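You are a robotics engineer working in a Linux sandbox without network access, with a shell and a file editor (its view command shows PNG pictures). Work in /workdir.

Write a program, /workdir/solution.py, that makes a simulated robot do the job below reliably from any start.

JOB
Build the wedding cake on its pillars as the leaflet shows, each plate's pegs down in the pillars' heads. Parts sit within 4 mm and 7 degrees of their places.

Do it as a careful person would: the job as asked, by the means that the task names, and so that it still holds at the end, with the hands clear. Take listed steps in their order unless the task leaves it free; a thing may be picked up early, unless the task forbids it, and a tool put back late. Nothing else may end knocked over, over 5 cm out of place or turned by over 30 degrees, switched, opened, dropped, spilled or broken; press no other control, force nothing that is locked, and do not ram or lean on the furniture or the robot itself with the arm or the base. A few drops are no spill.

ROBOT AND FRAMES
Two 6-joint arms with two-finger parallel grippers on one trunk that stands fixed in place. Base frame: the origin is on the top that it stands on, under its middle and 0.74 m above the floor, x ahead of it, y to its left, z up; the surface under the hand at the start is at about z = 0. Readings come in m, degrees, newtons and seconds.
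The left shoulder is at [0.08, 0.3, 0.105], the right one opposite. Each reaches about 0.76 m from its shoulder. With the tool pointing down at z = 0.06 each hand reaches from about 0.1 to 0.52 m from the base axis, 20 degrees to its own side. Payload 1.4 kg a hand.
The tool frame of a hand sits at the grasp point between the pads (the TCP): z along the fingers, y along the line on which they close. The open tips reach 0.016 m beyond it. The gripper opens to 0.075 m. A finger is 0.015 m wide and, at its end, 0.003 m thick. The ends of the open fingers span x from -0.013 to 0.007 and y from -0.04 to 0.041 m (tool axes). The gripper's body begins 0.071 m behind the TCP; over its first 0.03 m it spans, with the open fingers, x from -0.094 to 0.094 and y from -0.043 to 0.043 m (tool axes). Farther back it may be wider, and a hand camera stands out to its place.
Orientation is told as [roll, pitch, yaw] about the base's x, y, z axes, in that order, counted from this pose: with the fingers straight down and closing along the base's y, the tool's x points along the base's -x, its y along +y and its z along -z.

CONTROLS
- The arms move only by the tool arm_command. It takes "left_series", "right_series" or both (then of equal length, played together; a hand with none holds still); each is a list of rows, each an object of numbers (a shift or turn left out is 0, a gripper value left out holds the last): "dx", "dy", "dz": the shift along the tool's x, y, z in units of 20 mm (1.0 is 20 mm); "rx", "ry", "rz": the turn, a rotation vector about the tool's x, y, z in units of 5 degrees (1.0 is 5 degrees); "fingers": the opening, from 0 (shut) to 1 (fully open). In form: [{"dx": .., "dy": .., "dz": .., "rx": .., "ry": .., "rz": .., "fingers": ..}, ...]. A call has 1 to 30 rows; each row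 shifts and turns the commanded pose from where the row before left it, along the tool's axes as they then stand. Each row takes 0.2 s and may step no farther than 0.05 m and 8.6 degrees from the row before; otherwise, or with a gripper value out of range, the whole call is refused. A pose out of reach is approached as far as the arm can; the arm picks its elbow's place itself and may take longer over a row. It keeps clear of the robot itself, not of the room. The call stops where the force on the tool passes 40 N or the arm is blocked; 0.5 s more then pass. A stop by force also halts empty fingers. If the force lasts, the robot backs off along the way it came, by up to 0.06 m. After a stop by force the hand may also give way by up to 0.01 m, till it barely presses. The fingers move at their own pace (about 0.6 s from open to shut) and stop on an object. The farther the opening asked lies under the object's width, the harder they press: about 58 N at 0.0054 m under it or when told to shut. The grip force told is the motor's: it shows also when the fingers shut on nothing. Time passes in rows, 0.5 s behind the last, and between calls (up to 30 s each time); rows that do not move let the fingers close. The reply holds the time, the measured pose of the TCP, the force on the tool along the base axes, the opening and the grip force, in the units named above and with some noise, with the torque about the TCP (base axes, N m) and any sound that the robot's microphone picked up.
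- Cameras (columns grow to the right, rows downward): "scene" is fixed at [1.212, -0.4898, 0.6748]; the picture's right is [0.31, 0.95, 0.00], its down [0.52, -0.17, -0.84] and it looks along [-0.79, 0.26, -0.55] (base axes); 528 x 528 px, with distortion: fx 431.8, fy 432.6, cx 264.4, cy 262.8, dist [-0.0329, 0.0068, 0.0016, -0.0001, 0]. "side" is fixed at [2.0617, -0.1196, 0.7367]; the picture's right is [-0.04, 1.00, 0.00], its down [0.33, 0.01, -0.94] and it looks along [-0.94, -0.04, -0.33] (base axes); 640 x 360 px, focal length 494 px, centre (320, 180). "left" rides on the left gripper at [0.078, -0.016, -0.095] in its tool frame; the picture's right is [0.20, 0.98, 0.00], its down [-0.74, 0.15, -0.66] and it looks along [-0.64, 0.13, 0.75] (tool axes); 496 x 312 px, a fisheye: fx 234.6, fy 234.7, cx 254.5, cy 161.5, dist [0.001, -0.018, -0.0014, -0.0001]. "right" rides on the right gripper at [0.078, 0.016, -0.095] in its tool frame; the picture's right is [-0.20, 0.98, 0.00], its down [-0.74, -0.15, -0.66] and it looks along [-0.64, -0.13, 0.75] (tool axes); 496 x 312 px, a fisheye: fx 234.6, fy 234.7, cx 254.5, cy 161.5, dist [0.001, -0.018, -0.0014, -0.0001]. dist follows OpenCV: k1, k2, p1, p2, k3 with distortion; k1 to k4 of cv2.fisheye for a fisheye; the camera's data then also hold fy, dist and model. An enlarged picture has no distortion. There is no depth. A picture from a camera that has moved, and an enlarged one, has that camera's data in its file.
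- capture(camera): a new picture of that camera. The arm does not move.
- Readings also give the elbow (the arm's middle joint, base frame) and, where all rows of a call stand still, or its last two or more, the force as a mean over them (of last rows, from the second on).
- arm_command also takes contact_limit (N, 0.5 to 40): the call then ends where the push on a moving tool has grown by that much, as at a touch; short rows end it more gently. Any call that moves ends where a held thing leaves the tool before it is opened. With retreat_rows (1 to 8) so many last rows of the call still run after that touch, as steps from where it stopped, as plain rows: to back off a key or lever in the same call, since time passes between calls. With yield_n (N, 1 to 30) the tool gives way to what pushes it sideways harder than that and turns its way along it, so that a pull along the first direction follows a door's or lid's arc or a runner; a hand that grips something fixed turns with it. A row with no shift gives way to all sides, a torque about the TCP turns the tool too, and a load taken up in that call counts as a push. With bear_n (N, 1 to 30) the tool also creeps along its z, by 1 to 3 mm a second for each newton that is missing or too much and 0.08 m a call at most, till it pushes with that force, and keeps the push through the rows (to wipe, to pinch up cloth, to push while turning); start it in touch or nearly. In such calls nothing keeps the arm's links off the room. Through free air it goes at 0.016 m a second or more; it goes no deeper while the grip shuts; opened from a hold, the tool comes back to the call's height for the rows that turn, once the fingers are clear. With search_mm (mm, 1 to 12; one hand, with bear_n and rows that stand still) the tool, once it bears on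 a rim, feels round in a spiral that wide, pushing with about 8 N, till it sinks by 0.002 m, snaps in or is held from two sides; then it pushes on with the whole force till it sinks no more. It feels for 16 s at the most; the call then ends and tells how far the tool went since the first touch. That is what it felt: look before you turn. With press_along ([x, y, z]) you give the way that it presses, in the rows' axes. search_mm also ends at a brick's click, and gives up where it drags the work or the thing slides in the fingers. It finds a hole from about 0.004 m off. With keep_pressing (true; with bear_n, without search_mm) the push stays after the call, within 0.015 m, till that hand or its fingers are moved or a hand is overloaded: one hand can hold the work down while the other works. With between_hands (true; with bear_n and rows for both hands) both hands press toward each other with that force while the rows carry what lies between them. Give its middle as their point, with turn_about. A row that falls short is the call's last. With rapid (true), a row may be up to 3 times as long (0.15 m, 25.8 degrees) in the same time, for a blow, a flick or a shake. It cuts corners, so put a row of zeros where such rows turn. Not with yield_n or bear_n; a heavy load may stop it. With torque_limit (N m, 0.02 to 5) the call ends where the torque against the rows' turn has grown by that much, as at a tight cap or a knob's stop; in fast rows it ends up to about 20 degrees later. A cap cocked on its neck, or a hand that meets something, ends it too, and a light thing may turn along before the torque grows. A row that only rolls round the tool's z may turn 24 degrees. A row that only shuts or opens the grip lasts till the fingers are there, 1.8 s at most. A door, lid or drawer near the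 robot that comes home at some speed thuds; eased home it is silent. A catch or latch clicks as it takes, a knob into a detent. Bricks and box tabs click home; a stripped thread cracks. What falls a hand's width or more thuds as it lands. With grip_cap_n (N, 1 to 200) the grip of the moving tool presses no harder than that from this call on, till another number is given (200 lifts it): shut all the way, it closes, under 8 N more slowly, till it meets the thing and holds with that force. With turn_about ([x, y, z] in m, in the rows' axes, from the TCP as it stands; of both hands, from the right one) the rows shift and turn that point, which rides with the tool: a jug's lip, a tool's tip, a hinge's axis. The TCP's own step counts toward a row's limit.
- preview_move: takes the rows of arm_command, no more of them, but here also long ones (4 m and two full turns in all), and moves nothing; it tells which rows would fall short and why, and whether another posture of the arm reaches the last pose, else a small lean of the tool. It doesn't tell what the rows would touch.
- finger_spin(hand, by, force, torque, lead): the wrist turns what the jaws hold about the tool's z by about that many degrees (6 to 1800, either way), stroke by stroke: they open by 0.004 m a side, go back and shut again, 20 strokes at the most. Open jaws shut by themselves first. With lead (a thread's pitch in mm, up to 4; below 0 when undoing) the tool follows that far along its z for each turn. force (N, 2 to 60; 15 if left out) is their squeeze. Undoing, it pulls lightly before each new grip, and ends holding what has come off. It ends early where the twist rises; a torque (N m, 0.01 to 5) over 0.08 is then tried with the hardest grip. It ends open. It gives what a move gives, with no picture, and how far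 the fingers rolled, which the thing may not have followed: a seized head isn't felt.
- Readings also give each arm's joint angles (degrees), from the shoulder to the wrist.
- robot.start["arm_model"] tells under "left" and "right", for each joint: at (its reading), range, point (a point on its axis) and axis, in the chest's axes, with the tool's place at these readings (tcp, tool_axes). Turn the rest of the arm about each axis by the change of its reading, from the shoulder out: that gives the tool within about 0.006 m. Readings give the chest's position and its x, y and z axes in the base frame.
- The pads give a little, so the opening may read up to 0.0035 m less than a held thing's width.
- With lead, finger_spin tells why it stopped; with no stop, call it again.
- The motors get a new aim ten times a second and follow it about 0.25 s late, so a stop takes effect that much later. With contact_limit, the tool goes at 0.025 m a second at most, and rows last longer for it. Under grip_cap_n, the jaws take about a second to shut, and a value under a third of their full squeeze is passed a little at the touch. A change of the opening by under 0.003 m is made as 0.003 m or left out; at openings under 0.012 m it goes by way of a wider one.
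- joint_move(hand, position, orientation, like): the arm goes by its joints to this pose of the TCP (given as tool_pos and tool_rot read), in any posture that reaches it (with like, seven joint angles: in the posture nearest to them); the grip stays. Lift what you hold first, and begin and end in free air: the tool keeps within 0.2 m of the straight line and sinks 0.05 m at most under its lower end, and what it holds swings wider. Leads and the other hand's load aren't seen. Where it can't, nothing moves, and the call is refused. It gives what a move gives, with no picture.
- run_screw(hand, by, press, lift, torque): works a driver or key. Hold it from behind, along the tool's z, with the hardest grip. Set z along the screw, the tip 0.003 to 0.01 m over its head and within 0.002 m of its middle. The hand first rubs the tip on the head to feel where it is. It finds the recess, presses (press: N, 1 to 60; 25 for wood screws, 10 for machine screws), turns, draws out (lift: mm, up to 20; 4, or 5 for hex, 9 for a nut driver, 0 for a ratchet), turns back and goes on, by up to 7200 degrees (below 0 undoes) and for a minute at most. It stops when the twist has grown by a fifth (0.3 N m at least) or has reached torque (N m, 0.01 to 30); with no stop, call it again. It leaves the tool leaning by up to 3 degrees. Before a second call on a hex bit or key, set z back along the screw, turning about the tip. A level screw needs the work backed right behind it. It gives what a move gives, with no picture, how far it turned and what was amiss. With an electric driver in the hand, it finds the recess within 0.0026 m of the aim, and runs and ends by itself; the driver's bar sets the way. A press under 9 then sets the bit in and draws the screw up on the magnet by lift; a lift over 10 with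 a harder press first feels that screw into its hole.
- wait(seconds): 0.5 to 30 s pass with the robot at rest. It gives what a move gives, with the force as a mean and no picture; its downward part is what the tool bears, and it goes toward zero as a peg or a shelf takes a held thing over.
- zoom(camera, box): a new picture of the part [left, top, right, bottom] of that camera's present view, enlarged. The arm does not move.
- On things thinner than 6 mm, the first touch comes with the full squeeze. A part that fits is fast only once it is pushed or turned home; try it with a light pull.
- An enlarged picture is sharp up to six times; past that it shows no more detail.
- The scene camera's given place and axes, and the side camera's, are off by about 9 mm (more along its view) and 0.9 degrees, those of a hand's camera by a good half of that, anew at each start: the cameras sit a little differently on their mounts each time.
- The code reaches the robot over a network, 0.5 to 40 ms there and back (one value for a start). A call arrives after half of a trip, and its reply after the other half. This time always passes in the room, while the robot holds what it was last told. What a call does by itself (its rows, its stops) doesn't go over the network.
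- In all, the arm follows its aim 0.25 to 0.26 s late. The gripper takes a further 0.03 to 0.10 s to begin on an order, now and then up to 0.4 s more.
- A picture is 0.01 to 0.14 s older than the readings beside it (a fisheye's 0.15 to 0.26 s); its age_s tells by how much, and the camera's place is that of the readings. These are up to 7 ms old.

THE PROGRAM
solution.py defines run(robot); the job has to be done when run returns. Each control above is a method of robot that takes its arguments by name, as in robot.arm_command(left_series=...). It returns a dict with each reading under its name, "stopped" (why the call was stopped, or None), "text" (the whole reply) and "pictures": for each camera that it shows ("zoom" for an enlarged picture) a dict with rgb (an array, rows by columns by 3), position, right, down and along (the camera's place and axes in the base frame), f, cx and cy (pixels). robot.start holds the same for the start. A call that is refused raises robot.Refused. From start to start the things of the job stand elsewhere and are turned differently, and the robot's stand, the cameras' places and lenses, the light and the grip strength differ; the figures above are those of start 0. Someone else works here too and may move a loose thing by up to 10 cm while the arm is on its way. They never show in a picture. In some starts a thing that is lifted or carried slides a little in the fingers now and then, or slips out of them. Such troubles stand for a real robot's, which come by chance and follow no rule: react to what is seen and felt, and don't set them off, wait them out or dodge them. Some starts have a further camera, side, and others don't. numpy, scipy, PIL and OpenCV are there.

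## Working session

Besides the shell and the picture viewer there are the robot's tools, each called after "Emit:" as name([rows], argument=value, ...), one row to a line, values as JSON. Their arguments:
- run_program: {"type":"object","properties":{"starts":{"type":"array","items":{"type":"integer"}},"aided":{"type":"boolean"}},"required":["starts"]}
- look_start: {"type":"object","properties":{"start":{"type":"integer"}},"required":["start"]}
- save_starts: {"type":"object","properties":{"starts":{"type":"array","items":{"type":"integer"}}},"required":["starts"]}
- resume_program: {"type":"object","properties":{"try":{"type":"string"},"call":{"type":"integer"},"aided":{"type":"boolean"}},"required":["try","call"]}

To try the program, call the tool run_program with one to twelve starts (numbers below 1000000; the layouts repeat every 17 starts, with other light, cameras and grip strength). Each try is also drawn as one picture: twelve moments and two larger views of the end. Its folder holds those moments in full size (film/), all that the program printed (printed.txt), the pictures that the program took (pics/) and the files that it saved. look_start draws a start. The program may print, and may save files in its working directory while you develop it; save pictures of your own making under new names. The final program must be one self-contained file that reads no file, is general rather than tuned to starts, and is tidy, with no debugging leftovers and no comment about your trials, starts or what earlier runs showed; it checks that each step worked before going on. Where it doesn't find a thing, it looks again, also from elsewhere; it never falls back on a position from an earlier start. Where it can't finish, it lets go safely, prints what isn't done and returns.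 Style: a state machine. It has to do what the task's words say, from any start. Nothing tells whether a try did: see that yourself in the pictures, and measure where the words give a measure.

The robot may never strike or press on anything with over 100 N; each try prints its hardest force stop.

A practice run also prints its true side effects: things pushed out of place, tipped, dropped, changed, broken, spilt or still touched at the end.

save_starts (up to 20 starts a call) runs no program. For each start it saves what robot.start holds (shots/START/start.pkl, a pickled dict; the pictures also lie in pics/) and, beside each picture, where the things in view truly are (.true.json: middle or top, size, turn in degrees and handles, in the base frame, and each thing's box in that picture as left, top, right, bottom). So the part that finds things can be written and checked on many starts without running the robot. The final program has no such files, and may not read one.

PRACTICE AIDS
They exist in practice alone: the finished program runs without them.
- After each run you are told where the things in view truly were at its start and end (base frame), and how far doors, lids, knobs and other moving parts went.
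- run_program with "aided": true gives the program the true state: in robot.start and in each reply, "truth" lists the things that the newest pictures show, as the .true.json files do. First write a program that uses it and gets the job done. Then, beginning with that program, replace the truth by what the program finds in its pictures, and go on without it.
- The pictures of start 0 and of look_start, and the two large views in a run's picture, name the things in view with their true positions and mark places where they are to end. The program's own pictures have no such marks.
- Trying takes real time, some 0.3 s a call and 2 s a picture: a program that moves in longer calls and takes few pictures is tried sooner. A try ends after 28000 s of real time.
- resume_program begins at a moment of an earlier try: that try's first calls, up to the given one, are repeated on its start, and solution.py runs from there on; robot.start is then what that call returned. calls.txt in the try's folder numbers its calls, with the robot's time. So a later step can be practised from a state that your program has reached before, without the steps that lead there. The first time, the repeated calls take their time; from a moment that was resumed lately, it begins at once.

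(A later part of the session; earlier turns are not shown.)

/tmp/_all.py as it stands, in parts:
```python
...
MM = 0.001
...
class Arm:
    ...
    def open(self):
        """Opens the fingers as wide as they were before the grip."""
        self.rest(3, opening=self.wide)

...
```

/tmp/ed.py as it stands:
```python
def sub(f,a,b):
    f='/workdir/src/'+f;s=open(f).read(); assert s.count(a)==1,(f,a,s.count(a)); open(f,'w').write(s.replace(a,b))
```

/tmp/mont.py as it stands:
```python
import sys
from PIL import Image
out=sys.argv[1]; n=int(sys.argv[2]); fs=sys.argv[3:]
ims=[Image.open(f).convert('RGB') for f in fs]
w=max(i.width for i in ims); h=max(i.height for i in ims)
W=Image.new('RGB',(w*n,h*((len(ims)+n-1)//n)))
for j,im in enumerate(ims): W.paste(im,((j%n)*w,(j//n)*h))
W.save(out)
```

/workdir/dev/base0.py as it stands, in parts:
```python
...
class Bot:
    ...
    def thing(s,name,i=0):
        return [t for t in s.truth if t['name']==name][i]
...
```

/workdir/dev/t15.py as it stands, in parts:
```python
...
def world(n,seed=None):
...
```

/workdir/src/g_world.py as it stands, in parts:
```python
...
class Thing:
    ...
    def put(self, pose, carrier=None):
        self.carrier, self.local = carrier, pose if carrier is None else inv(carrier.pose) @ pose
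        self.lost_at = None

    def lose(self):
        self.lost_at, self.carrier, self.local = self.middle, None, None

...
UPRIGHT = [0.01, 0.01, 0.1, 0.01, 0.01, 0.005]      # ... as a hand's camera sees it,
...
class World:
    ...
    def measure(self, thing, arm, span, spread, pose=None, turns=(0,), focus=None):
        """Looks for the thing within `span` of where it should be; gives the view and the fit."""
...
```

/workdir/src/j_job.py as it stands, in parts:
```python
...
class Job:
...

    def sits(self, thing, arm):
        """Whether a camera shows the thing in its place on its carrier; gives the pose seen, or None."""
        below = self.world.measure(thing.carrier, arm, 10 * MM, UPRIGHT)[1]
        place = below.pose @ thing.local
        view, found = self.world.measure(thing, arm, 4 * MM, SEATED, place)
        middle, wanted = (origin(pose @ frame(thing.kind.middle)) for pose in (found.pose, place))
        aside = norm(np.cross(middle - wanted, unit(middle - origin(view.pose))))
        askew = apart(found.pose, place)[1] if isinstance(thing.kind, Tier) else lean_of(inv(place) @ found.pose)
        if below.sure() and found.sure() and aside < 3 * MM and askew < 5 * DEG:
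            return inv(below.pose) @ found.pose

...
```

```bash
cd /workdir/runs; ls 021_start59 | sed -n '/11[5-9]/p' ; ls 021_start64 | grep pinch_top | head; awk '/INJECT lift/{f=1} f' 021_start62/log.txt | grep -v "route" | cut -c1-200 | sed -n 12,100p
```

```text
115_seek_top_tier_scene.jpg
115_seek_top_tier_scene.pkl
116_pinch_top_tier_right.jpg
117_TROUBLE_scene.jpg
118_TROUBLE_left.jpg
119_TROUBLE_right.jpg
122_pinch_top_tier_right.jpg
123_pinch_top_tier_right.jpg
124_pinch_top_tier_right.jpg
133_pinch_top_tier_right.jpg
138_pinch_top_tier_right.jpg
143_pinch_top_tier_right.jpg
148_pinch_top_tier_right.jpg
153_pinch_top_tier_right.jpg
158_pinch_top_tier_right.jpg
163_pinch_top_tier_right.jpg
== survey 8 t 718.8 cpu 132
      play16  right t 722.8 p [ 323.4 -303.5  433.4] read-cmd [1.4 0.6 0.4] [-0.38 -0.1   0.08] F [1.1, 1.9, 3.9] T [-0.11, 0.11, -0.04] w 0.018 0.1 
== choose 8 t 722.8 cpu 133
== seek 8 t 722.8 cpu 133
   122_seek_top_tier_scene s=0.16 n=241 sh=0.92 [ 423.2 -160.   203.3] yaw 146.4 lean 3.98  TRUE [-169.  477.  203.] yaw -158.0 tilt 180 
   123_seek_top_tier_scene s=0.32 n=260 sh=1.00 [ 589.3 -643.1   34.7] yaw 1.8 lean 0.06  TRUE [-2. -4. 35.] yaw -158.0 tilt 180 
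   124_seek_top_tier_scene s=0.43 n=30 sh=0.11 [248.1  82.5 -27.2] yaw -32.1 lean 4.90  TRUE [-345.  720.  -27.] yaw -158.0 tilt 180 
   125_seek_top_tier_scene s=0.07 n=229 sh=0.87 [287.8  71.8 -21.1] yaw -17.0 lean 0.61  TRUE [-303.  711.  -21.] yaw -158.0 tilt 180 
   126_seek_top_tier_scene s=0.60 n=216 sh=1.00 [ 590.4 -642.1   61.8] yaw -37.9 lean 177.46  TRUE [-2. -4. -0.] yaw -158.0 tilt 180 
   127_seek_top_tier_scene s=0.00 n=0 sh=0.00 [ 353.3 -148.9   62. ] yaw 60.0 lean 180.00  TRUE [-238.  490.    0.] yaw -158.0 tilt 180 
   128_seek_top_tier_scene s=0.23 n=279 sh=1.00 [ 186.5 -448.8   46.8] yaw 55.2 lean 179.63  TRUE [-404.  190.  -15.] yaw -158.0 tilt 180 
   129_seek_top_tier_scene s=0.25 n=8 sh=0.03 [ 319.1 -147.3   56.5] yaw -96.1 lean 111.87  TRUE [-301.  492.   14.] yaw -158.0 tilt 180 
   130_seek_top_tier_scene s=0.60 n=20 sh=0.08 [ 338.  -111.7   51.5] yaw -132.7 lean 115.55  TRUE [-278.  540.    7.] yaw -158.0 tilt 180 
   131_seek_top_tier_scene s=0.25 n=171 sh=0.73 [245.8 102.8  30.3] yaw -129.0 lean 112.53  TRUE [-373.  750.  -13.] yaw -158.0 tilt 180 
== survey 8 t 722.8 cpu 160
== choose 8 t 722.8 cpu 160
== retake 8 t 722.8 cpu 160
    RETAKE right 12.4 slope 6.0 [ 590.4 -642.1   61.8] yaw -37.9 lean 177.46
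      play21 24 right t 758.2 p [ 566.  -530.2   53.9] read-cmd [0.  0.3 1.2] [-0.47  0.39  0.29] F [1.3, 0.3, 2.0] T [0.07, 0.14, 0.0] w 0.0241 0.0 
      play1  right t 759.0 p [ 566.3 -530.1   52.3] read-cmd [0.1 0.8 0.8] [-0.5   0.16  0.25] F [-4.5, 1.1, 1.6] T [-0.03, -0.05, 0.06] w 0.0241 0.1 
      play1  right t 759.7 p [ 566.4 -530.2   52.5] read-cmd [0.2 0.7 1. ] [-0.5   0.16  0.25] F [-2.2, 1.0, 0.3] T [0.02, -0.04, 0.04] w 0.0241 0.1 
   132_retake_top_tier_right s=0.76 n=314 sh=1.00 [ 590.7 -642.5   58.7] yaw -38.2 lean 179.45 d [ 0.3 -0.4 -3.1] [ 2.19 -1.57 -0.34] TRUE [-0. -3. -3.] yaw -158.0 tilt 180 
    pegs [(np.float64(0.85), 72), (np.float64(0.05), 63)]
      play4  right t 761.5 p [ 573.  -561.5   49. ] read-cmd [-0.4 -0.1  0.6] [-0.26  0.11  0.12] F [-1.5, 0.7, -2.9] T [-0.05, -0.04, -0.07] w 0.0241 0.1 
      play1  right t 762.2 p [ 573.7 -561.2   49.1] read-cmd [-0.4 -0.5  0.1] [-0.03  0.29  0.03] F [-1.1, 1.2, -1.3] T [-0.05, -0.05, 0.01] w 0.0241 0.1 
      play1  right t 763.0 p [ 574.5 -560.5   48.8] read-cmd [ 0.5 -0.4 -0.6] [-0.23  0.42 -0.06] F [-2.0, 0.5, 2.1] T [0.02, 0.02, 0.02] w 0.0241 0.0 
      play1  right t 763.7 p [ 573.2 -560.4   49. ] read-cmd [ 0.1 -0.2 -1.1] [-0.37  0.33 -0.14] F [2.6, -0.6, -1.9] T [0.0, 0.02, -0.02] w 0.0241 0.1 
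      play1  right t 764.5 p [ 573.2 -560.4   48.9] read-cmd [ 0.1 -0.2 -1.2] [-0.37  0.33 -0.14] F [2.0, -0.2, -1.0] T [0.01, 0.02, -0.01] w 0.0241 0.0 
   133_retake_top_tier_right s=0.74 n=294 sh=0.94 [ 591.4 -641.3   59.4] yaw -38.2 lean 179.39 d [0.8 1.2 0.7] [ 0.11 -0.08  0.05] TRUE [ 0. -2. -3.] yaw -158.0 tilt 180 
    pegs [(np.float64(0.9), 72), (np.float64(0.0), 60)]
      play2  right t 765.9 p [ 576.8 -573.3   49.7] read-cmd [-0.3 -0.4 -0.4] [-0.26  0.21 -0.01] F [-3.2, 1.5, 2.6] T [0.01, 0.07, -0.03] w 0.0241 0.0 
      play1  right t 766.7 p [ 577.5 -573.2   50.6] read-cmd [ 0.1 -0.4  1.2] [-0.24 -0.1   0.08] F [-3.1, 1.7, 1.6] T [0.04, -0.01, -0.04] w 0.0241 0.1 
      play2  right t 767.6 p [ 578.9 -582.5   47.3] read-cmd [-0.2 -0.1  0.8] [-0.23  0.01  0.1 ] F [-4.3, 2.8, 2.1] T [0.02, 0.01, -0.02] w 0.0241 0.2 
      play1  right t 768.4 p [ 579.8 -582.2   48.4] read-cmd [0.4 0.5 1.5] [-0.19 -0.01  0.12] F [-2.9, 1.3, 0.1] T [0.01, -0.08, -0.02] w 0.0241 0.1 
      play1  right t 769.1 p [ 579.  -583.    46.8] read-cmd [0.2 0.3 0.6] [-0.21  0.19  0.14] F [-2.6, 1.0, 1.2] T [-0.03, -0.01, 0.03] w 0.0241 0.1 
      play1  right t 769.9 p [ 579.1 -582.7   47. ] read-cmd [ 0.1  0.5 -0. ] [-0.19  0.24  0.15] F [-0.7, 0.6, -0.3] T [0.03, -0.01, 0.0] w 0.0241 0.1 
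      play6 0 right t 771.8 p [ 579.7 -583.1   52.3] read-cmd [ 1.  -0.   5.3] [-0.61 -1.18 -0.04] F [0.9, -0.1, 0.0] T [-0.22, 0.14, 0.09] w 0.0046 54.0 
      play5  right t 773.4 p [ 579.7 -582.8   76.6] read-cmd [-0.3  0.8 -6.4] [0.23 1.67 0.23] F [0.5, 0.6, -2.4] T [0.07, -0.02, -0.11] w 0.0043 53.9 
      play2  right t 774.3 p [ 580.3 -582.2   85.8] read-cmd [ 0.4  1.7 -7.9] [0.34 2.03 0.54] F [2.9, -1.3, -2.7] T [0.11, 0.06, 0.01] w 0.0043 53.4 
      play11  right t 777.1 p [ 576.9 -582.7  173.2] read-cmd [ 0.7  1.5 -7. ] [0.18 1.94 0.54] F [-0.4, 0.5, -5.8] T [0.03, -0.12, -0.05] w 0.0043 54.6 
      play1  right t 777.9 p [ 578.8 -582.8  175.2] read-cmd [ 0.2  1.8 -4.3] [-0.07  1.54  0.64] F [-3.8, 0.4, -1.7] T [0.07, -0.02, 0.06] w 0.0043 54.0 
      play1  right t 778.6 p [ 579.8 -582.8  172.4] read-cmd [ 0.3  2.1 -4.5] [0.04 1.71 0.61] F [-3.7, 1.0, -0.6] T [0.05, 0.0, 0.03] w 0.0043 54.3 
      play1  right t 779.4 p [ 579.8 -582.8  172.4] read-cmd [ 0.3  2.1 -4.5] [0.04 1.71 0.61] F [-3.9, 1.3, -1.5] T [0.06, 0.0, 0.02] w 0.0043 54.2 
   134_retake_top_tier_right s=0.69 n=258 sh=0.83 [ 591.5 -644.   179.5] yaw -38.3 lean 173.56 d [-0.2 -2.8 -0.7] [ 0.35 -0.3  -0.17] TRUE [ 1. -2. -2.] yaw -159.0 tilt 174 inhand [-0.8 13.6 61.2]
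    pegs [(np.float64(0.92), 65), (np.float64(0.05), 64)]
== choose 8 t 779.4 cpu 164
== hand_over 8 t 779.4 cpu 164
      play40  right t 795.7 p [ 495.3 -275.5  274.2] read-cmd [-0.1  0.9 -9.7] [ 0.08  2.16 -0.13] F [3.2, 0.3, 0.0] T [0.0, 0.09, -0.05] w 0.0043 54.0 
      play1  right t 796.4 p [ 495.3 -275.6  274.2] read-cmd [-0.1  0.8 -9.7] [ 0.08  2.16 -0.13] F [3.0, -0.1, -0.4] T [-0.05, 0.08, 0.02] w 0.0043 54.1 
   135_hand_over_top_tier_right s=0.70 n=263 sh=0.85 [ 550.2 -248.4  255.9] yaw 105.2 lean 2.05 d [ 0.2  1.  -2.4] [-0.   -0.11  0.36] TRUE [-4. -3. -0.] yaw 105.0 tilt 2 inhand [-1.5 15.9 61.9]
    pegs [(np.float64(0.81), 70), (np.float64(0.54), 70)]
      play18 24 left t 801.0 p [ 501.6 -145.3  273.7] read-cmd [-0.8  0.5  2. ] [ 0.18 -0.55  0.42] F [4.4, -3.4, 1.4] T [0.04, 0.11, -0.02] w 0.0238 0.1 
      play1  left t 801.8 p [ 502.8 -146.3  270.8] read-cmd [-0.3 -0.   1.2] [-0.06 -0.19  0.35] F [-6.4, 3.1, -0.9] T [-0.03, -0.12, 0.01] w 0.0238 0.1 
      play1  left t 802.6 p [ 502.6 -145.6  269.9] read-cmd [ 0.1  0.1 -0.3] [ 0.26 -0.05  0.29] F [7.2, -4.8, 0.1] T [0.02, 0.03, 0.03] w 0.0238 0.0 
      play1  left t 803.5 p [ 501.8 -146.6  271.2] read-cmd [-0.4 -0.7 -0.5] [ 0.11 -0.13  0.24] F [-4.8, 4.2, -2.4] T [-0.07, 0.0, -0.03] w 0.0238 0.2 
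      play1  left t 804.2 p [ 502.4 -145.6  270.6] read-cmd [-0.3 -0.5 -1.4] [ 0.05 -0.13  0.18] F [-4.2, 2.5, -0.9] T [-0.06, -0.08, -0.07] w 0.0238 0.0 
      play1  left t 805.0 p [ 502.6 -145.4  271.1] read-cmd [-0.1 -0.3 -0.9] [ 0.05 -0.13  0.28] F [-0.7, 0.5, -0.9] T [-0.06, -0.02, -0.01] w 0.0238 0.1 
   136_hand_over_top_tier_left s=0.84 n=238 sh=0.92 [ 549.2 -250.3  256.2] yaw 105.1 lean 2.85 d [-0.8 -1.9  0.6] [ 0.21  0.79 -0.08] TRUE [-3. -5.  0.] yaw 105.0 tilt 3 
    pegs [(np.float64(0.83), 52), (np.float64(0.37), 52)]
      play5  left t 806.9 p [ 513.8 -173.9  274.8] read-cmd [-1.1  1.6  1.6] [ 0.13 -0.32  0.12] F [-6.4, 4.1, -1.0] T [-0.08, -0.03, 0.0] w 0.0238 0.0 
      play1  left t 807.6 p [ 515.1 -175.7  272.3] read-cmd [-0.8  1.3  1.3] [ 0.24 -0.33 -0.  ] F [0.3, 0.3, 2.7] T [0.01, 0.06, -0.05] w 0.0238 0.1 
      play1  left t 808.4 p [ 515.  -175.7  272.4] read-cmd [-0.9  1.3  1.4] [ 0.24 -0.33 -0.1 ] F [-0.1, 0.9, 0.8] T [-0.01, 0.01, -0.05] w 0.0238 0.0 
   137_hand_over_top_tier_left s=0.84 n=210 sh=0.89 [ 546.4 -252.   255.2] yaw 105.0 lean 3.09 d [-2.8 -1.8 -1. ] [ 0.07  0.23 -0.13] TRUE [-6. -7. -1.] yaw 105.0 tilt 3 
    pegs [(np.float64(0.79), 34), (np.float64(0.46), 37)]
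      play2  left t 809.7 p [ 518.6 -189.8  271.1] read-cmd [-0.5  1.5  1.3] [ 0.27 -0.47  0.18] F [-4.9, 4.9, -2.0] T [-0.1, -0.06, 0.01] w 0.0238 0.1 
      play2  left t 810.8 p [ 522.9 -198.8  270.5] read-cmd [0.  1.8 0.9] [ 0.21 -0.35  0.36] F [-10.9, 6.6, -1.7] T [-0.07, -0.16, 0.02] w 0.0238 0.1 
      play1  left t 811.6 p [ 522.3 -200.1  271.2] read-cmd [-0.1  0.7  1.4] [ 0.12 -0.18  0.38] F [-3.3, 4.1, -1.6] T [0.01, -0.07, -0.02] w 0.0238 0.0 
      play1  left t 812.3 p [ 523.  -198.9  269.9] read-cmd [0.4 0.9 0.3] [ 0.09 -0.13  0.04] F [-7.5, 4.3, -1.8] T [-0.01, -0.02, 0.04] w 0.0238 0.0 
      play1  left t 813.1 p [ 522.1 -199.2  267.6] read-cmd [ 0.   0.6 -2.9] [0.23 0.26 0.31] F [-3.6, 3.2, -1.7] T [-0.05, -0.04, -0.03] w 0.0238 0.1 
      play6 0 left t 815.0 p [ 522.  -199.5  270.4] read-cmd [-0.1  0.4 -0.1] [0.1  0.08 0.21] F [-1.6, 1.3, 0.5] T [-0.1, -0.09, -0.04] w 0.0046 54.0 
      play2  left t 816.0 p [ 522.2 -199.2  275.5] read-cmd [ 0.3  0.6 -4.7] [ 1.12 -0.21  0.3 ] F [-6.4, 6.0, -3.6] T [-0.1, -0.19, -0.04] w 0.0046 53.8 
      play3  right t 817.1 p [ 495.3 -274.5  276. ] read-cmd [-0.1  0.8 -0.6] [ 0.14  0.17 -0.09] F [0.1, -1.4, -1.2] T [0.09, 0.05, 0.18] w 0.0043 54.4 
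      play3 32 right t 818.5 p [ 495.2 -274.6  275.9] read-cmd [-0.1  0.7 -0.7] [-0.04  0.09 -0.09] F [0.2, -0.9, -0.1] T [0.04, 0.01, -0.01] w 0.0325 0.0 
      play5  right t 820.1 p [ 450.7 -294.5  277.1] read-cmd [ 0.7  1.7 -0.8] [-0.26  0.05  0.22] F [1.3, 0.4, -3.5] T [0.02, -0.09, 0.02] w 0.0325 0.1 
      play16  right t 824.4 p [ 322.7 -302.2  432.7] read-cmd [ 0.7  1.8 -0.3] [-0.51 -0.01  0.21] F [-1.5, -2.1, -4.7] T [-0.03, -0.11, 0.08] w 0.0325 0.1 
== seat 8 t 824.4 cpu 172
      play18  left t 829.1 p [ 353.5 -115.8  266.5] read-cmd [ 0.4 -0.7 -9.9] [2.18 1.14 0.14] F [3.1, -4.5, -0.8] T [0.13, 0.14, 0.0] w 0.0046 53.9 
      play2  left t 830.1 p [ 353.2 -115.7  263.3] read-cmd [-0.  -0.4 -7.9] [2.21 0.77 0.24] F [0.0, -0.1, 2.2] T [0.21, 0.1, -0.03] w 0.0046 54.3 
      play1  left t 830.8 p [ 353.6 -116.2  261.1] read-cmd [ 0.1 -0.8 -8.4] [2.29 0.59 0.31] F [-0.1, 1.6, 0.5] T [0.08, 0.06, 0.0] w 0.0046 53.9 
      play1  left t 831.6 p [ 353.6 -116.2  261.1] read-cmd [ 0.1 -0.8 -8.4] [2.29 0.59 0.31] F [-0.4, 0.3, 1.4] T [0.07, 0.07, 0.0] w 0.0046 54.4 
   138_seat_middle_tier_left s=0.74 n=752 sh=1.00 [ 399.8 -151.9  116.8] yaw 133.0 lean 0.45 d [ 0.1 -1.2  1.1] [0.13 0.32 0.64] TRUE [-6. -7.  0.] yaw 133.0 tilt 0 
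   139_seat_top_tier_left s=0.77 n=188 sh=0.81 [ 399.3 -151.3  247.8] yaw 132.4 lean 0.44 d [-0.8 -0.1  0.2] [-0.03  0.64 -0.1 ] TRUE [-5. -7.  2.] yaw 132.0 tilt 0 inhand [ 0.  13.4 57.7]
      play3  left t 833.4 p [ 354.8 -118.3  242.3] read-cmd [ 0.2 -0.5 -8.4] [1.94 0.78 0.23] F [-1.4, 2.1, 1.3] T [0.14, 0.14, 0.01] w 0.0046 54.0 
      play1  left t 834.1 p [ 355.  -117.7  241.9] read-cmd [ 0.7 -0.4 -8.6] [1.78 0.85 0.18] F [-0.3, 0.7, -4.6] T [-0.11, 0.03, 0.07] w 0.0046 54.0 
      play1  left t 834.9 p [ 354.6 -117.7  242.2] read-cmd [ 0.8 -0.4 -8.6] [1.59 0.94 0.13] F [1.1, -2.3, -1.8] T [0.05, 0.1, 0.03] w 0.0046 53.9 
      play1  left t 835.6 p [ 354.6 -117.8  242.2] read-cmd [ 0.8 -0.5 -8.6] [1.59 0.94 0.13] F [1.0, -2.0, -1.7] T [0.0, 0.06, 0.01] w 0.0046 54.2 
   140_seat_middle_tier_left s=0.82 n=699 sh=0.92 [ 399.7 -151.7  117.6] yaw 133.1 lean 0.28 d [-0.2  0.2  0.9] [ 0.04 -0.23  0.02] TRUE [-6. -7.  1.] yaw 133.0 tilt 0 
   141_seat_top_tier_left s=0.78 n=192 sh=0.82 [ 400.5 -152.5  228.5] yaw 133.0 lean 0.69 d [-0.2 -0.  -0.3] [-0.02  0.14 -0.01] TRUE [-5. -7.  2.] yaw 133.0 tilt 0 inhand [ 0.2 13.7 57.5]
      play1  left t 837.0 p [ 354.  -117.2  238.3] read-cmd [ 0.9 -0.1 -8.4] [1.9  0.94 0.01] F [0.5, 0.5, 0.7] T [0.06, 0.12, -0.01] w 0.0046 53.6 
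```

```bash
cd /workdir/runs; python3 /tmp/mont.py /tmp/m.png 3 021_start59/115_seek_top_tier_scene.jpg 021_start59/116_pinch_top_tier_right.jpg 021_start59/119_TROUBLE_right.jpg 021_start64/133_pinch_top_tier_right.jpg 021_start64/124_pinch_top_tier_right.jpg 021_start60/140_seek_heart_topper_right.jpg; grep -h "116_pinch\|truth moved" 021_start59/log.txt | cut -c1-200;  grep -h "133_pinch\|truth moved" 021_start64/log.txt | cut -c1-200; grep -h -A30 "INJECT drop" 021_start64/log.txt | grep -i "sound\|thud"; grep -n "INJECT miss" -A14 021_start6[01]/log.txt | cut -c1-230
```

```text
   ## truth moved middle cake tier (array([ 0.66 , -0.328,  0.034]), 143.0) -> [ 0.669 -0.32   0.041] 143.0 tilt 10 t 383.3
   ## truth moved top cake tier (array([ 0.452, -0.443,  0.031]), 146.0) -> [ 0.476 -0.451  0.031] 145.0 tilt 0 t 644.2
   ## truth moved top cake tier (array([ 0.477, -0.451,  0.031]), 145.0) -> [ 0.496 -0.457  0.031] 145.0 tilt 0 t 646.1
   ## truth moved top cake tier (array([ 0.502, -0.457,  0.031]), 146.0) -> [ 0.516 -0.465  0.04 ] 148.0 tilt 23 t 685.8
   116_pinch_top_tier_right s=0.92 n=253 sh=1.00 [ 431.7 -468.   -11.5] yaw 143.9 lean 0.18 d [-10.2  -3.7 -11.5] [-0.18  0.02  0.18] TRUE [-7. -9.  0.] yaw 143.0 tilt 0 
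   ## truth moved top cake tier (array([ 0.426, -0.36 ,  0.031]), 136.0) -> [ 0.414 -0.408  0.031] 135.0 tilt 0 t 369.8
   ## truth moved top cake tier (array([ 0.414, -0.408,  0.031]), 135.0) -> [ 0.412 -0.413  0.031] 136.0 tilt 0 t 369.8
   ## truth moved top cake tier (array([ 0.412, -0.413,  0.031]), 136.0) -> [ 0.41  -0.42   0.031] 136.0 tilt 0 t 369.8
   ## truth moved middle cake tier (array([ 0.58 , -0.257,  0.034]), 139.0) -> [ 0.587 -0.248  0.04 ] 138.0 tilt 12 t 408.4
   ## truth moved top cake tier (array([ 0.414, -0.422,  0.031]), 136.0) -> [ 0.422 -0.432  0.036] 134.0 tilt 13 t 685.9
   133_pinch_top_tier_right s=0.94 n=251 sh=1.00 [ 533.3 -277.2  -11.4] yaw 105.4 lean 0.23 d [-13.8  -6.9 -11.4] [-0.21  0.11  0.14] TRUE [11.  7.  1.] yaw 105.0 tilt 0 
heard: thud
021_start60/log.txt:467:   INJECT miss
021_start60/log.txt-468-      play4  left t 493.4 p [396.2 -58.5 144.1] read-cmd [  1.1  -0.4 -14. ] [ 2.03  3.94 -0.25] F [3.0, -1.2, -5.5] T [0.25, -0.04, -0.01] w 0.0048 58.7 
021_start60/log.txt-469-      play1  left t 494.2 p [394.1 -58.5 145.8] read-cmd [ -0.2  -0.7 -15.5] [1.94 4.32 0.09] F [3.5, -1.0, -4.8] T [0.28, 0.01, -0.03] w 0.0048 59.2 
021_start60/log.txt-470-      play1  left t 494.9 p [396.1 -58.2 144.7] read-cmd [  0.   -0.5 -14.7] [ 1.62  4.08 -0.2 ] F [-2.8, -0.5, -2.0] T [0.26, 0.03, 0.0] w 0.0048 58.7 
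021_start60/log.txt-471-      play1  left t 495.6 p [396.4 -57.9 143.5] read-cmd [  0.7  -0.1 -15. ] [1.59 4.11 0.01] F [2.7, -0.8, -5.4] T [0.28, -0.01, -0.04] w 0.0048 58.9 
021_start60/log.txt-472-      play1  left t 496.3 p [394.3 -58.8 144.2] read-cmd [ -0.7  -0.6 -14.5] [1.7  4.27 0.01] F [2.6, -0.8, -8.1] T [0.22, -0.06, -0.02] w 0.0048 59.1 
021_start60/log.txt-473-      play1  left t 497.1 p [396.3 -58.2 144.1] read-cmd [  0.1  -0.4 -14.3] [1.95 4.08 0.06] F [-2.1, 0.3, -1.7] T [0.31, 0.03, 0.09] w 0.0048 59.2 
021_start60/log.txt-474-      play6  left t 498.8 p [396.4 -58.2 142.2] read-cmd [ 0.3 -0.5 -1.9] [0.21 0.6  0.11] F [-3.6, 2.0, 2.3] T [-0.02, 0.15, 0.03] w 0.0048 59.0 
021_start60/log.txt-475-      play3 24 left t 500.1 p [396.3 -58.5 141.6] read-cmd [ 0.2 -0.8 -2.5] [0.31 0.7  0.12] F [-0.3, -0.7, -0.5] T [-0.04, -0.06, 0.0] w 0.0238 0.2 
021_start60/log.txt-476-   ## truth moved middle cake tier (array([ 0.413, -0.122,  0.159]), 140.0) -> [ 0.413 -0.122  0.15 ] 131.0 tilt 0 t 501.6
021_start60/log.txt-477-      play5  left t 501.6 p [395.2  -8.9 143.7] read-cmd [-0.7 -1.2 -0.6] [0.06 0.15 0.21] F [4.0, -2.2, -3.5] T [0.01, 0.02, 0.01] w 0.0237 0.1 
021_start60/log.txt-478-== check 4 t 501.6 cpu 108
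021_start60/log.txt-479-      play1  left t 502.3 p [395.1  -8.9 143.5] read-cmd [-0.8 -1.2 -0.8] [0.06 0.15 0.21] F [1.2, -1.3, -2.2] T [0.01, 0.04, 0.02] w 0.0237 0.0 
021_start60/log.txt-480-   082_check_bottom_tier_left s=0.75 n=795 sh=0.88 [ 396.3 -143.6   -1. ] yaw 132.9 lean 0.44 d [-0.1  0.6 -2.3] [0.2  0.27 0.61] TRUE [-16. -21.  -1.] yaw 131.0 tilt 0 
021_start60/log.txt-481-   083_check_middle_tier_left s=0.66 n=250 sh=0.74 [ 396.  -144.5  115.9] yaw 132.3 lean 0.52 d [ 0.6  0.1 -2.5] [0.3  0.35 0.03] TRUE [-17. -23.  -1.] yaw 131.0 tilt 0 
--
021_start61/log.txt:803:   INJECT miss
021_start61/log.txt-804-      play6  left t 811.5 p [ 321.4 -142.8  242.8] read-cmd [-0.2 -0.3 -8. ] [ 1.78  0.54 -0.11] F [-1.6, 3.6, -0.7] T [0.02, 0.07, -0.02] w 0.0047 57.6 
021_start61/log.txt-805-      play1  left t 812.2 p [ 321.7 -143.9  240.1] read-cmd [-0.2 -1.  -6.7] [ 1.72  0.57 -0.25] F [0.5, 4.0, -0.6] T [0.07, 0.07, -0.03] w 0.0047 57.3 
021_start61/log.txt-806-      play1  left t 812.9 p [ 321.9 -143.3  239.1] read-cmd [ 0.1 -1.1 -6.6] [1.84 0.21 0.07] F [0.7, 0.9, 0.3] T [0.04, 0.09, -0.01] w 0.0047 57.4 
021_start61/log.txt-807-      play3  left t 814.1 p [ 321.9 -142.5  237.4] read-cmd [ 0.1 -0.4 -1.7] [ 0.21  0.24 -0.11] F [1.6, -2.1, 0.3] T [0.04, 0.04, 0.04] w 0.0047 57.5 
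021_start61/log.txt-808-      play3 24 left t 815.4 p [ 322.2 -142.5  238.4] read-cmd [ 0.4 -0.3 -0.7] [ 0.24 -0.21 -0.1 ] F [0.2, -0.1, 0.6] T [0.03, 0.05, 0.02] w 0.0234 0.1 
021_start61/log.txt-809-      play5  left t 817.1 p [ 275.8 -123.5  236.4] read-cmd [ 0.  -0.9 -2.2] [ 0.18 -0.34 -0.09] F [0.6, 1.7, 0.6] T [0.15, -0.02, -0.07] w 0.0234 0.1 
021_start61/log.txt-810-== check 8 t 817.1 cpu 152
021_start61/log.txt-811-      play1  left t 817.8 p [ 275.6 -123.3  236.7] read-cmd [-0.2 -0.7 -1.9] [ 0.09 -0.3   0.11] F [0.5, 1.7, 0.6] T [-0.02, -0.01, 0.01] w 0.0234 0.1 
021_start61/log.txt-812-   132_check_middle_tier_left s=0.69 n=640 sh=0.84 [ 372.8 -167.8  115.8] yaw 133.0 lean 0.48 d [-0.6  0.2 -1.6] [0.22 0.09 0.02] TRUE [-7. -7. -1.] yaw 133.0 tilt 0 
021_start61/log.txt-813-   133_check_top_tier_left s=0.28 n=187 sh=0.79 [ 372.5 -169.1  207.5] yaw -108.5 lean 1.79 d [-1.4 -1.2 -5.9] [-1.74 -0.07 -1.45] TRUE [ -7.  -8. -15.] yaw -93.0 tilt 0 
021_start61/log.txt-814-    route left 2 [  0. -20.  70.  65.  90.   0.]
021_start61/log.txt-815-      play21  left t 824.2 p [332.7 292.9 414.9] read-cmd [0.6 0.6 1.1] [-0.04 -0.1   0.21] F [0.0, -1.1, -4.6] T [-0.01, -0.09, 0.1] w 0.0234 0.1 
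021_start61/log.txt-816-    route right 1 [ 35. -13.  67.  71.  92.  41.]
021_start61/log.txt-817-      play6  right t 826.0 p [ 285.1 -109.5  391.3] read-cmd [2.6 3.4 2.4] [ 0.26 -0.15  0.18] F [-1.2, -1.0, -4.2] T [0.04, -0.04, 0.08] w 0.0324 0.1 
```

View /tmp/m.png

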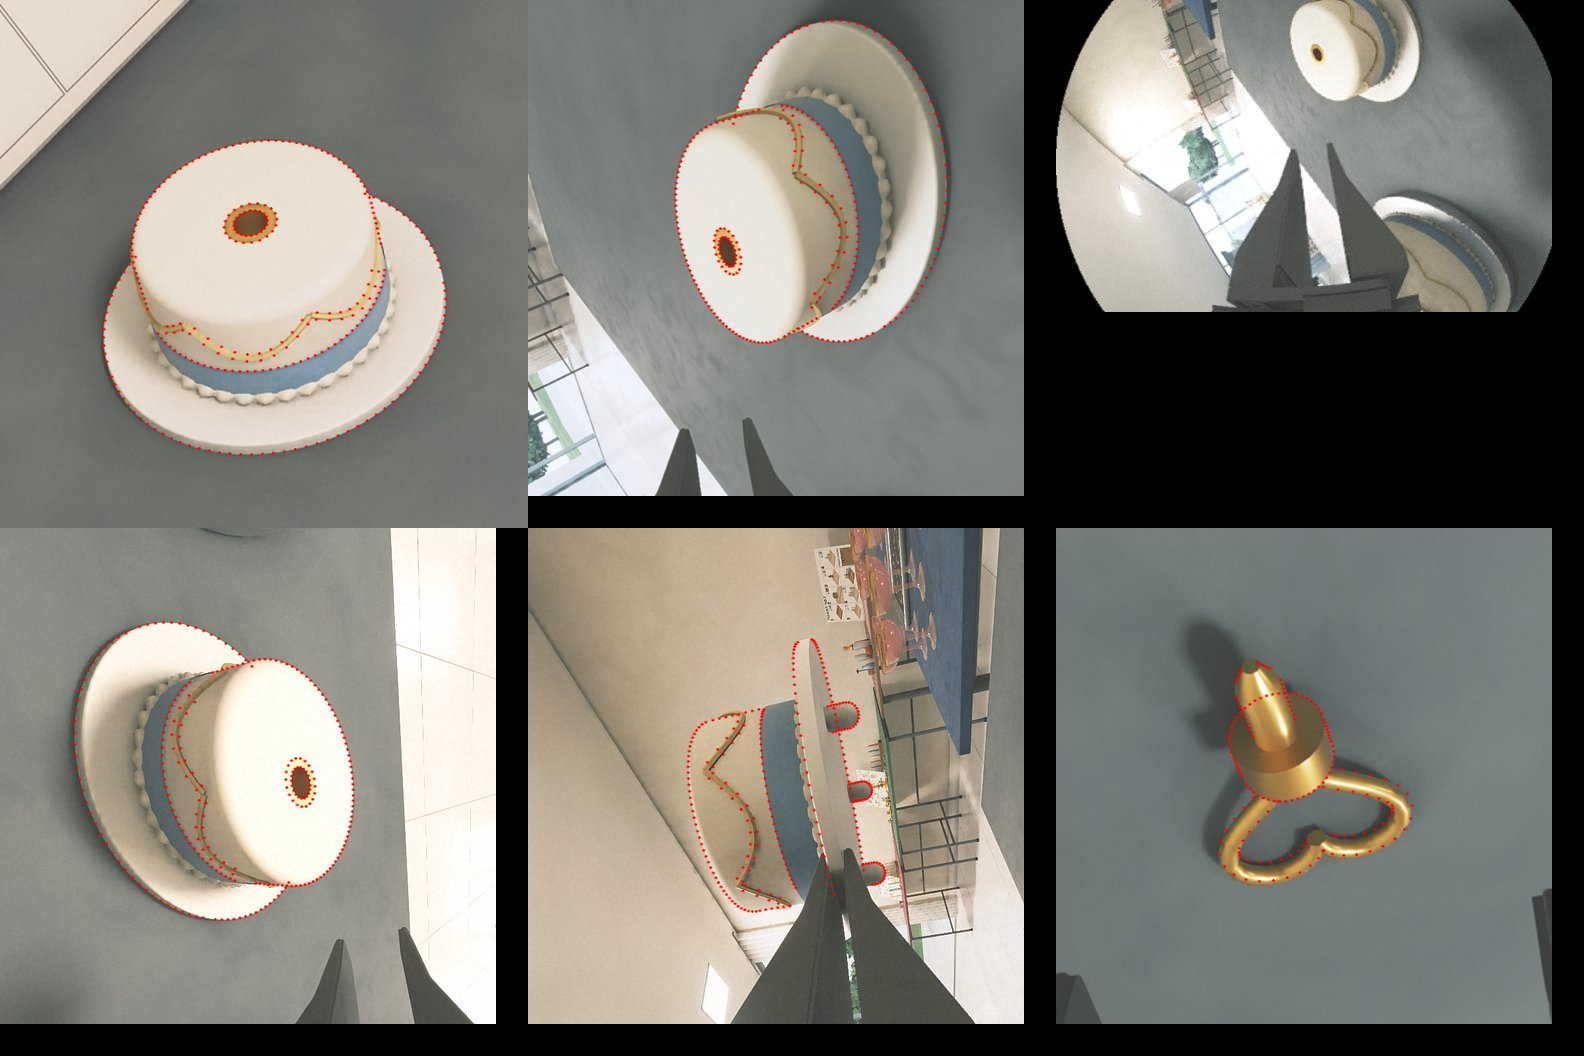

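```bash
cd /workdir/runs; awk '/INJECT lift/{f=1} f' 021_start58/log.txt | grep -v "route" | cut -c1-200 | sed -n 14,48p; echo;  awk '/INJECT miss/{f=1} f' 021_start61/log.txt | grep -v "route\|^      play" | cut -c1-200 | sed -n 1,36p; grep -n "" 021_start59/calls.txt | awk '$0 ~ / 70[0-9]\./' | head -20
```

```text
== survey 4 t 449.4 cpu 100
== choose 4 t 449.4 cpu 100
== clear_way 4 t 449.4 cpu 100
    PLAN PINCH 5.0 slope 30.0 head 48.0 up 0.9 (np.float64(0.0), np.float64(0.13))
== pinch 4 t 449.4 cpu 102
      play13 18 right t 459.6 p [ 601.1 -397.7  105.1] read-cmd [-0.4  1.  -3.3] [-0.61 -0.19 -0.11] F [-8.1, 5.2, -1.1] T [-0.13, -0.02, 0.0] w 0.0181 0.1 
      play1  right t 460.9 p [ 602.1 -399.1  107.5] read-cmd [ 0.1  0.7 -4.3] [-0.53 -0.17 -0.35] F [-9.3, 6.0, -1.7] T [-0.09, -0.05, 0.0] w 0.0181 0.1 
      play1  right t 461.7 p [ 601.1 -398.1  107.4] read-cmd [-0.6  1.4 -5.4] [-0.41  0.05 -0.54] F [10.7, -7.4, 0.1] T [0.02, -0.01, 0.03] w 0.0181 0.0 
      play1  right t 462.6 p [ 600.8 -398.5  108.4] read-cmd [-1.4  1.6 -5.5] [-0.24  0.15 -0.4 ] F [8.9, -6.2, -0.8] T [-0.08, 0.07, 0.01] w 0.0181 0.3 
      play1  right t 463.4 p [ 602.4 -399.3  110.5] read-cmd [-0.5  1.  -3.5] [-0.35 -0.04 -0.36] F [-8.3, 6.0, -1.4] T [-0.06, -0.04, -0.02] w 0.0181 0.1 
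      play1  right t 464.1 p [ 602.4 -399.3  110.7] read-cmd [-0.5  1.  -3.3] [-0.28 -0.1  -0.35] F [-5.5, 3.6, -0.5] T [-0.08, -0.02, -0.04] w 0.0181 0.1 
   077_pinch_middle_tier_right s=0.95 n=363 sh=0.95 [ 615.  -298.2   -6.8] yaw 145.9 lean 0.16 d [-5.  -2.1 -6.8] [-0.16 -0.01  0.13] TRUE [-13. -16.  -0.] yaw 146.0 tilt 0 
      play9  right t 466.7 p [ 596.9 -400.1   41.6] read-cmd [-0.2  1.6 -3.4] [-0.09 -0.04 -0.4 ] F [1.3, -0.5, 1.3] T [0.01, 0.02, -0.01] w 0.0181 0.0 
      play1  right t 467.6 p [ 596.5 -400.9   42. ] read-cmd [-0.4  1.4 -3.1] [-0.17 -0.09 -0.15] F [-9.4, 7.1, 0.5] T [-0.05, -0.02, -0.04] w 0.0181 0.0 
      play1  right t 468.4 p [ 596.6 -399.9   41.8] read-cmd [-0.3  2.4 -3.3] [-0.18  0.05 -0.06] F [2.2, -1.2, 0.4] T [-0.02, 0.02, -0.02] w 0.0181 0.0 
   078_pinch_middle_tier_right s=0.92 n=327 sh=0.85 [ 614.5 -297.7   -7.1] yaw 146.0 lean 0.21 d [-0.5  0.5 -0.3] [-0.05 -0.01  0.03] TRUE [-14. -16.  -1.] yaw 146.0 tilt 0 
      play3  right t 469.8 p [ 595.4 -400.6   24.8] read-cmd [-1.1  2.1 -2. ] [-0.27  0.09  0.16] F [3.5, -2.5, 0.1] T [0.01, 0.05, -0.04] w 0.0181 0.1 
      play1  right t 470.5 p [ 595.  -400.8   21.1] read-cmd [-2.2  1.7 -4.5] [-0.14  0.2  -0.07] F [-5.4, 3.4, 0.6] T [-0.03, 0.14, -0.07] w 0.0181 0.1 
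      play1  right t 471.3 p [ 596.9 -400.6   19.1] read-cmd [-1.6  1.5 -1.8] [-0.21 -0.05 -0.22] F [-4.5, 2.6, 1.3] T [0.02, -0.01, 0.02] w 0.0181 0.1 
      play1  right t 472.0 p [ 597.  -399.8   18.2] read-cmd [-0.8  2.1 -0.3] [ 0.03 -0.33 -0.28] F [0.2, -1.9, 2.3] T [-0.04, 0.02, -0.02] w 0.0178 0.0 
      play1  right t 472.8 p [ 596.8 -399.9   18.1] read-cmd [-0.3  2.5  1.3] [ 0.12 -0.66 -0.15] F [-5.2, 2.9, 1.5] T [-0.02, -0.07, 0.0] w 0.0181 0.1 
      play1  right t 473.5 p [ 596.7 -400.7   17.4] read-cmd [0.1 2.2 2. ] [ 0.44 -1.02 -0.06] F [-3.7, 3.3, 3.1] T [-0.06, 0.03, -0.05] w 0.0178 0.0 
      play4  right t 474.9 p [ 596.5 -399.7   15.3] read-cmd [-0.1  3.6  9.8] [ 1.89 -2.22  0.72] F [-1.3, -1.8, 7.3] T [0.02, 0.03, 0.0] w 0.0178 0.0 
      play3  right t 476.2 p [ 596.2 -400.3   17.9] read-cmd [-0.4  2.7  2.4] [ 1.02 -1.1   0.41] F [-7.9, 5.0, 1.3] T [0.1, -0.1, 0.0] w 0.0178 0.0 
      play1  right t 476.9 p [ 598.1 -398.    17.8] read-cmd [-2.   1.4  2.4] [ 1.43 -0.85  0.37] F [-3.1, -3.3, 3.4] T [0.05, 0.0, 0.07] w 0.0178 0.1 
      play1  right t 477.7 p [ 599.3 -397.1   17.9] read-cmd [-2.1  1.1  2.6] [ 1.36 -0.63  0.31] F [-2.8, -3.0, 3.6] T [0.02, 0.05, 0.02] w 0.0178 0.0 
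      play2  right t 478.6 p [ 605.1 -392.4   17.7] read-cmd [-1.9 -0.7  2.8] [ 0.81 -0.63 -0.19] F [-6.0, -5.2, 5.1] T [-0.05, 0.16, 0.03] w 0.0178 0.1 
      play1  right t 479.4 p [ 606.  -389.9   17.6] read-cmd [-0.7  0.2  2.7] [ 0.45 -1.04  0.01] F [-5.2, 0.0, 2.3] T [0.07, 0.03, 0.01] w 0.0178 0.0 
   ## truth moved middle cake tier (array([ 0.628, -0.282,  0.027]), 146.0) -> [ 0.628 -0.278  0.034] 147.0 tilt 0 t 480.1
      play1  right t 480.1 p [ 610.4 -385.4   17.1] read-cmd [-0.5 -0.4  2.2] [ 0.11 -0.96 -0.04] F [-9.4, 3.2, 3.4] T [-0.06, -0.02, 0.02] w 0.0178 0.1 
      play1  right t 480.8 p [ 610.8 -384.6   17.6] read-cmd [ 0.1 -0.2  2. ] [ 0.01 -0.89  0.03] F [-0.8, -0.9, 3.6] T [0.04, 0.04, 0.0] w 0.0178 0.1 
      play1  right t 481.6 p [ 610.8 -384.6   17.6] read-cmd [ 0.6 -0.1  1.7] [-0.13 -0.82  0.07] F [-1.7, -1.2, 2.9] T [-0.03, 0.08, -0.03] w 0.0178 0.1 
      play1  right t 482.3 p [ 610.7 -384.8   17.6] read-cmd [ 1.  -0.2  1.5] [-0.27 -0.76  0.11] F [-5.3, 0.6, 3.1] T [-0.11, -0.02, -0.05] w 0.0178 0.1 
      play2  right t 483.3 p [ 611.7 -382.9   16.8] read-cmd [-0.4 -1.1  5.4] [ 0.66 -1.25  0.05] F [-5.6, -1.8, 5.3] T [-0.06, 0.05, -0.04] w 0.0178 0.0 
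      play1  right t 484.2 p [ 613.2 -381.3   16.5] read-cmd [-0.2 -0.7  5.2] [ 0.87 -1.29  0.08] F [-10.5, -0.4, 7.0] T [-0.06, -0.01, -0.02] w 0.0178 0.0 

   INJECT miss
== check 8 t 817.1 cpu 152
   132_check_middle_tier_left s=0.69 n=640 sh=0.84 [ 372.8 -167.8  115.8] yaw 133.0 lean 0.48 d [-0.6  0.2 -1.6] [0.22 0.09 0.02] TRUE [-7. -7. -1.] yaw 133.0 tilt 0 
   133_check_top_tier_left s=0.28 n=187 sh=0.79 [ 372.5 -169.1  207.5] yaw -108.5 lean 1.79 d [-1.4 -1.2 -5.9] [-1.74 -0.07 -1.45] TRUE [ -7.  -8. -15.] yaw -93.0 tilt 0 
   134_check_middle_tier_right s=0.47 n=526 sh=0.94 [ 368.8 -165.   126.2] yaw 145.6 lean 1.20 d [-4.6  3.   8.8] [ 0.58  0.74 12.6 ] TRUE [-11.  -4.  10.] yaw 133.0 tilt 0 
   135_check_top_tier_right s=0.93 n=260 sh=1.00 [ 372.  -166.3  221.5] yaw -93.5 lean 0.38 d [-2.   1.7  8.1] [ 0.13  0.04 13.47] TRUE [-8. -6. -1.] yaw -93.0 tilt 0 
== survey 9 t 826.7 cpu 156
== choose 9 t 830.5 cpu 156
== pick 9 t 830.5 cpu 156
    PICK right 7.5 hold (0.036000000000000004, 0) spin -20.0 tilt 55.0 loose False
   136_pick_trimmings_block_right s=0.79 n=219 sh=0.66 [163.3 -44.3  -1.8] yaw 119.9 lean 0.59 d [-0.5 -0.5 -1.4] [-0.75  1.5  -0.2 ] TRUE [-8. -6. 17.] yaw 120.0 tilt 0 
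   137_pick_trimmings_block_right s=0.76 n=230 sh=0.69 [163.7 -44.   -1.6] yaw 120.0 lean 0.75 d [0.4 0.3 0.2] [0.16 0.08 0.14] TRUE [-7. -5. 17.] yaw 120.0 tilt 0 
   138_pick_heart_topper_right s=0.85 n=114 sh=0.74 [141.   -5.6 101.5] yaw 99.5 lean 0.85 d [-0.5 -0.7  0.7] [-1.35  0.13  0.01] TRUE [-8. -6. -1.] yaw 100.0 tilt 0 inhand [29.2  0.6 19.4]
== seat 9 t 858.2 cpu 162
   139_seat_top_tier_right s=0.80 n=216 sh=0.88 [ 372.5 -166.5  221.8] yaw 146.3 lean 0.18 d [-2.6  2.3  9. ] [ 0.53  0.54 12.4 ] TRUE [-7. -7. -1.] yaw -93.0 tilt 0 
   140_seat_heart_topper_right s=0.71 n=112 sh=0.73 [ 379.5 -168.4  321.3] yaw 3.8 lean 2.08 d [ 4.4 -0.6 -1.3] [ 0.39  2.51 -0.01] TRUE [-3. -6. -2.] yaw 4.0 tilt 1 inhand [27.9 -0.4 23.8]
   141_seat_top_tier_right s=0.74 n=214 sh=0.86 [ 371.9 -165.7  221.5] yaw 146.6 lean 0.24 d [-0.6  0.9 -0.3] [0.01 0.06 0.29] TRUE [-8. -6. -1.] yaw -93.0 tilt 0 
   142_seat_heart_topper_right s=0.80 n=112 sh=0.73 [ 370.6 -166.2  311.7] yaw 16.4 lean 0.96 d [-2.3 -0.2  0.7] [ 0.19 -1.01  0.01] TRUE [-6. -5. -2.] yaw 17.0 tilt 3 inhand [28.5  0.1 21.5]
   143_seat_top_tier_right s=0.77 n=195 sh=0.78 [ 372.6 -166.7  221.8] yaw 146.4 lean 0.20 d [ 0.7 -1.   0.3] [-0.   -0.04 -0.14] TRUE [-7. -7. -1.] yaw -93.0 tilt 0 
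   144_seat_heart_topper_right s=0.82 n=111 sh=0.72 [ 372.1 -165.9  310.1] yaw 16.7 lean 0.30 d [ 0.2 -0.1  0.2] [-0.08 -0.11  0.  ] TRUE [-5. -6. -1.] yaw 17.0 tilt 2 inhand [28.3 -0.1 21.5]
   ## truth moved top cake tier (array([ 0.379, -0.161,  0.254]), -94.0) -> [ 0.38  -0.162  0.242] -109.0 tilt 0 t 882.6
   ## truth moved heart topper (array([ 0.38 , -0.16 ,  0.303]), 17.0) -> [ 0.381 -0.16   0.289] 17.0 tilt 0 t 885.4
== check 9 t 887.3 cpu 163
   145_check_top_tier_right s=0.73 n=205 sh=0.65 [ 373.1 -166.   209.4] yaw 146.6 lean 0.21 d [  0.6   0.7 -12.4] [-0.15 -0.33  0.15] TRUE [-8. -6. -2.] yaw -109.0 tilt 0 
   146_check_heart_topper_right s=0.70 n=60 sh=0.44 [ 373.3 -165.7  271.2] yaw 16.7 lean 0.72 d [  0.5   0.9 -12.6] [-0.19  0.5   0.28] TRUE [-8. -6. -1.] yaw 17.0 tilt 0 
== survey 10 t 888.0 cpu 164
   not unmoved bottom tier
   147_survey_bottom_tier_scene s=0.65 n=838 sh=0.73 [ 369.7 -167.7   -1.6] yaw 132.6 lean 0.63 d [  2.4  -1.3 -11.4] [ -0.51  -0.39 -13.22] TRUE [-9. -5. -2.] yaw 133.0 tilt 0 
== choose 10 t 890.0 cpu 166
== face_front 10 t 890.0 cpu 166
    TURN left 3.3 spin -25.0 tilt 85.0
   148_face_front_top_tier_left s=0.80 n=199 sh=0.59 [ 377.3 -164.9  210.3] yaw 146.6 lean 0.31 d [ 3.9  3.7 -1.7] [ 0.08  0.4  13.43] TRUE [-4. -5. -1.] yaw -109.0 tilt 0 
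   149_face_front_top_tier_left s=0.67 n=214 sh=0.67 [ 376.1 -165.1  210. ] yaw 146.9 lean 0.20 d [-1.3 -0.2 -0.3] [0.17 0.21 0.28] TRUE [-5. -5. -1.] yaw -109.0 tilt 0 
== check 9 t 917.6 cpu 168
   150_check_top_tier_left s=0.76 n=178 sh=0.55 [ 374.7 -165.7  209.5] yaw 146.2 lean 0.25 d [-1.3 -0.6 -0.5] [ 0.08  0.1  -0.66] TRUE [-6. -6. -1.] yaw -109.0 tilt 0 
   151_check_heart_topper_left s=0.79 n=124 sh=0.82 [ 375.4 -166.1  271.3] yaw -8.7 lean 0.33 d [-0.6 -0.8 -0.7] [ 0.05 -0.13 -0.64] TRUE [-6. -5. -1.] yaw -9.0 tilt 0 
591:591 701.0 s arm_command
592:592 701.1 s zoom
593:593 701.6 s zoom
594:594 703.3 s zoom
595:595 703.7 s zoom
596:596 705.2 s zoom
```

```bash
cd /workdir; python3 - <<'E'
exec(open('/tmp/ed.py').read())
sub('j_job.py','''    def sits(self, thing, arm):
        """Whether a camera shows the thing in its place on its carrier; gives the pose seen, or None."""
        below = self.world.measure(thing.carrier, arm, 10 * MM, UPRIGHT)[1]
        place = below.pose @ thing.local
''','''    def sits(self, thing, arm):
        """Whether a camera shows the thing in its place on its carrier; gives the pose seen, or None."""
        with thing.detached() as carrier:
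            below = self.world.measure(carrier, arm, 10 * MM, UPRIGHT)[1]
        place = below.pose @ thing.local
''')
sub('g_world.py','''    def lose(self):
''','''    @contextlib.contextmanager
    def detached(self):
        """For a while the thing stays where it is without counting as a part of its carrier."""
        carrier, local = self.carrier, self.local
        self.put(self.pose)
        try:
            yield carrier
        finally:
            self.carrier, self.local = carrier, local

    def lose(self):
''')
E
cd dev; cat t29.py | head -40; cat t30.py | head -50; ls ../runs/*/*HUNT*.pkl | wc -l; ls ../runs/*/*HUNT*.pkl | cut -d/ -f3 | uniq -c
```

```text
from t15 import *
for n in map(int,sys.argv[1:]):
    J=world(n);W=J.world;o=[];L=J.eyes.link
    for st in J.steps:
        th=[x for x in W.things if x.kind is st.kind and x not in J.done][0]
        if len(J.done) in (0,2,4,8,9):
          for p in J.pilots:
            tier=isinstance(st.kind,Tier);g=st.kind.hold.grip(0,np.pi/2,np.pi/2) if tier else st.kind.holds[0].grip(0,.6)
            th.carrier,th.local=p.arm,inv(g);p.arm.wide=.024 if tier else .04
            if tier: setq(L,p.arm,p.arm.calibration.joints(frame([.5,-.3 if p is J.giver else .2,.25])@pointing(0,np.pi/2,np.pi/2)))
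            try:
                t,l=plan_set_down(p);p.route(p.arm.calibration.joints(raised(t,.06)),.04);o.append(f'{st.kind.name[0]}{p.arm.side[0]} {origin(t@th.local).round(2)}')
            except Trouble as e: o.append(f'{st.kind.name[0]}{p.arm.side[0]} FAIL {str(e)[9:20]}')
            setq(L,p.arm,Pilot.PARKED)
        th.carrier,th.local=st.carrier,frame(st.seat);J.done.append(th)
    print(n,*o,flush=True)
from t15 import *
for n in range(17):
    t=truth(n);P=tpose(t['leaflet'][0]);r=LEAFLET.body[0].moved(P).rims()
    print(n,origin(P).round(3),np.degrees(yaw_of(P)).round(1),'min x+y',(r[:,0]+r[:,1]).min().round(3), [ (k[:6],tuple(origin(tpose(t[k][0]))[:2].round(2))) for k in t if 'tier' in k or 'block' in k])
348
     83 018_start36
      2 018_start37
     12 018_start38
      2 018_start39
      1 018_start41
      2 018_start42
     64 018_start43
     44 018_start44
    137 018_start45
      1 021_start60
```

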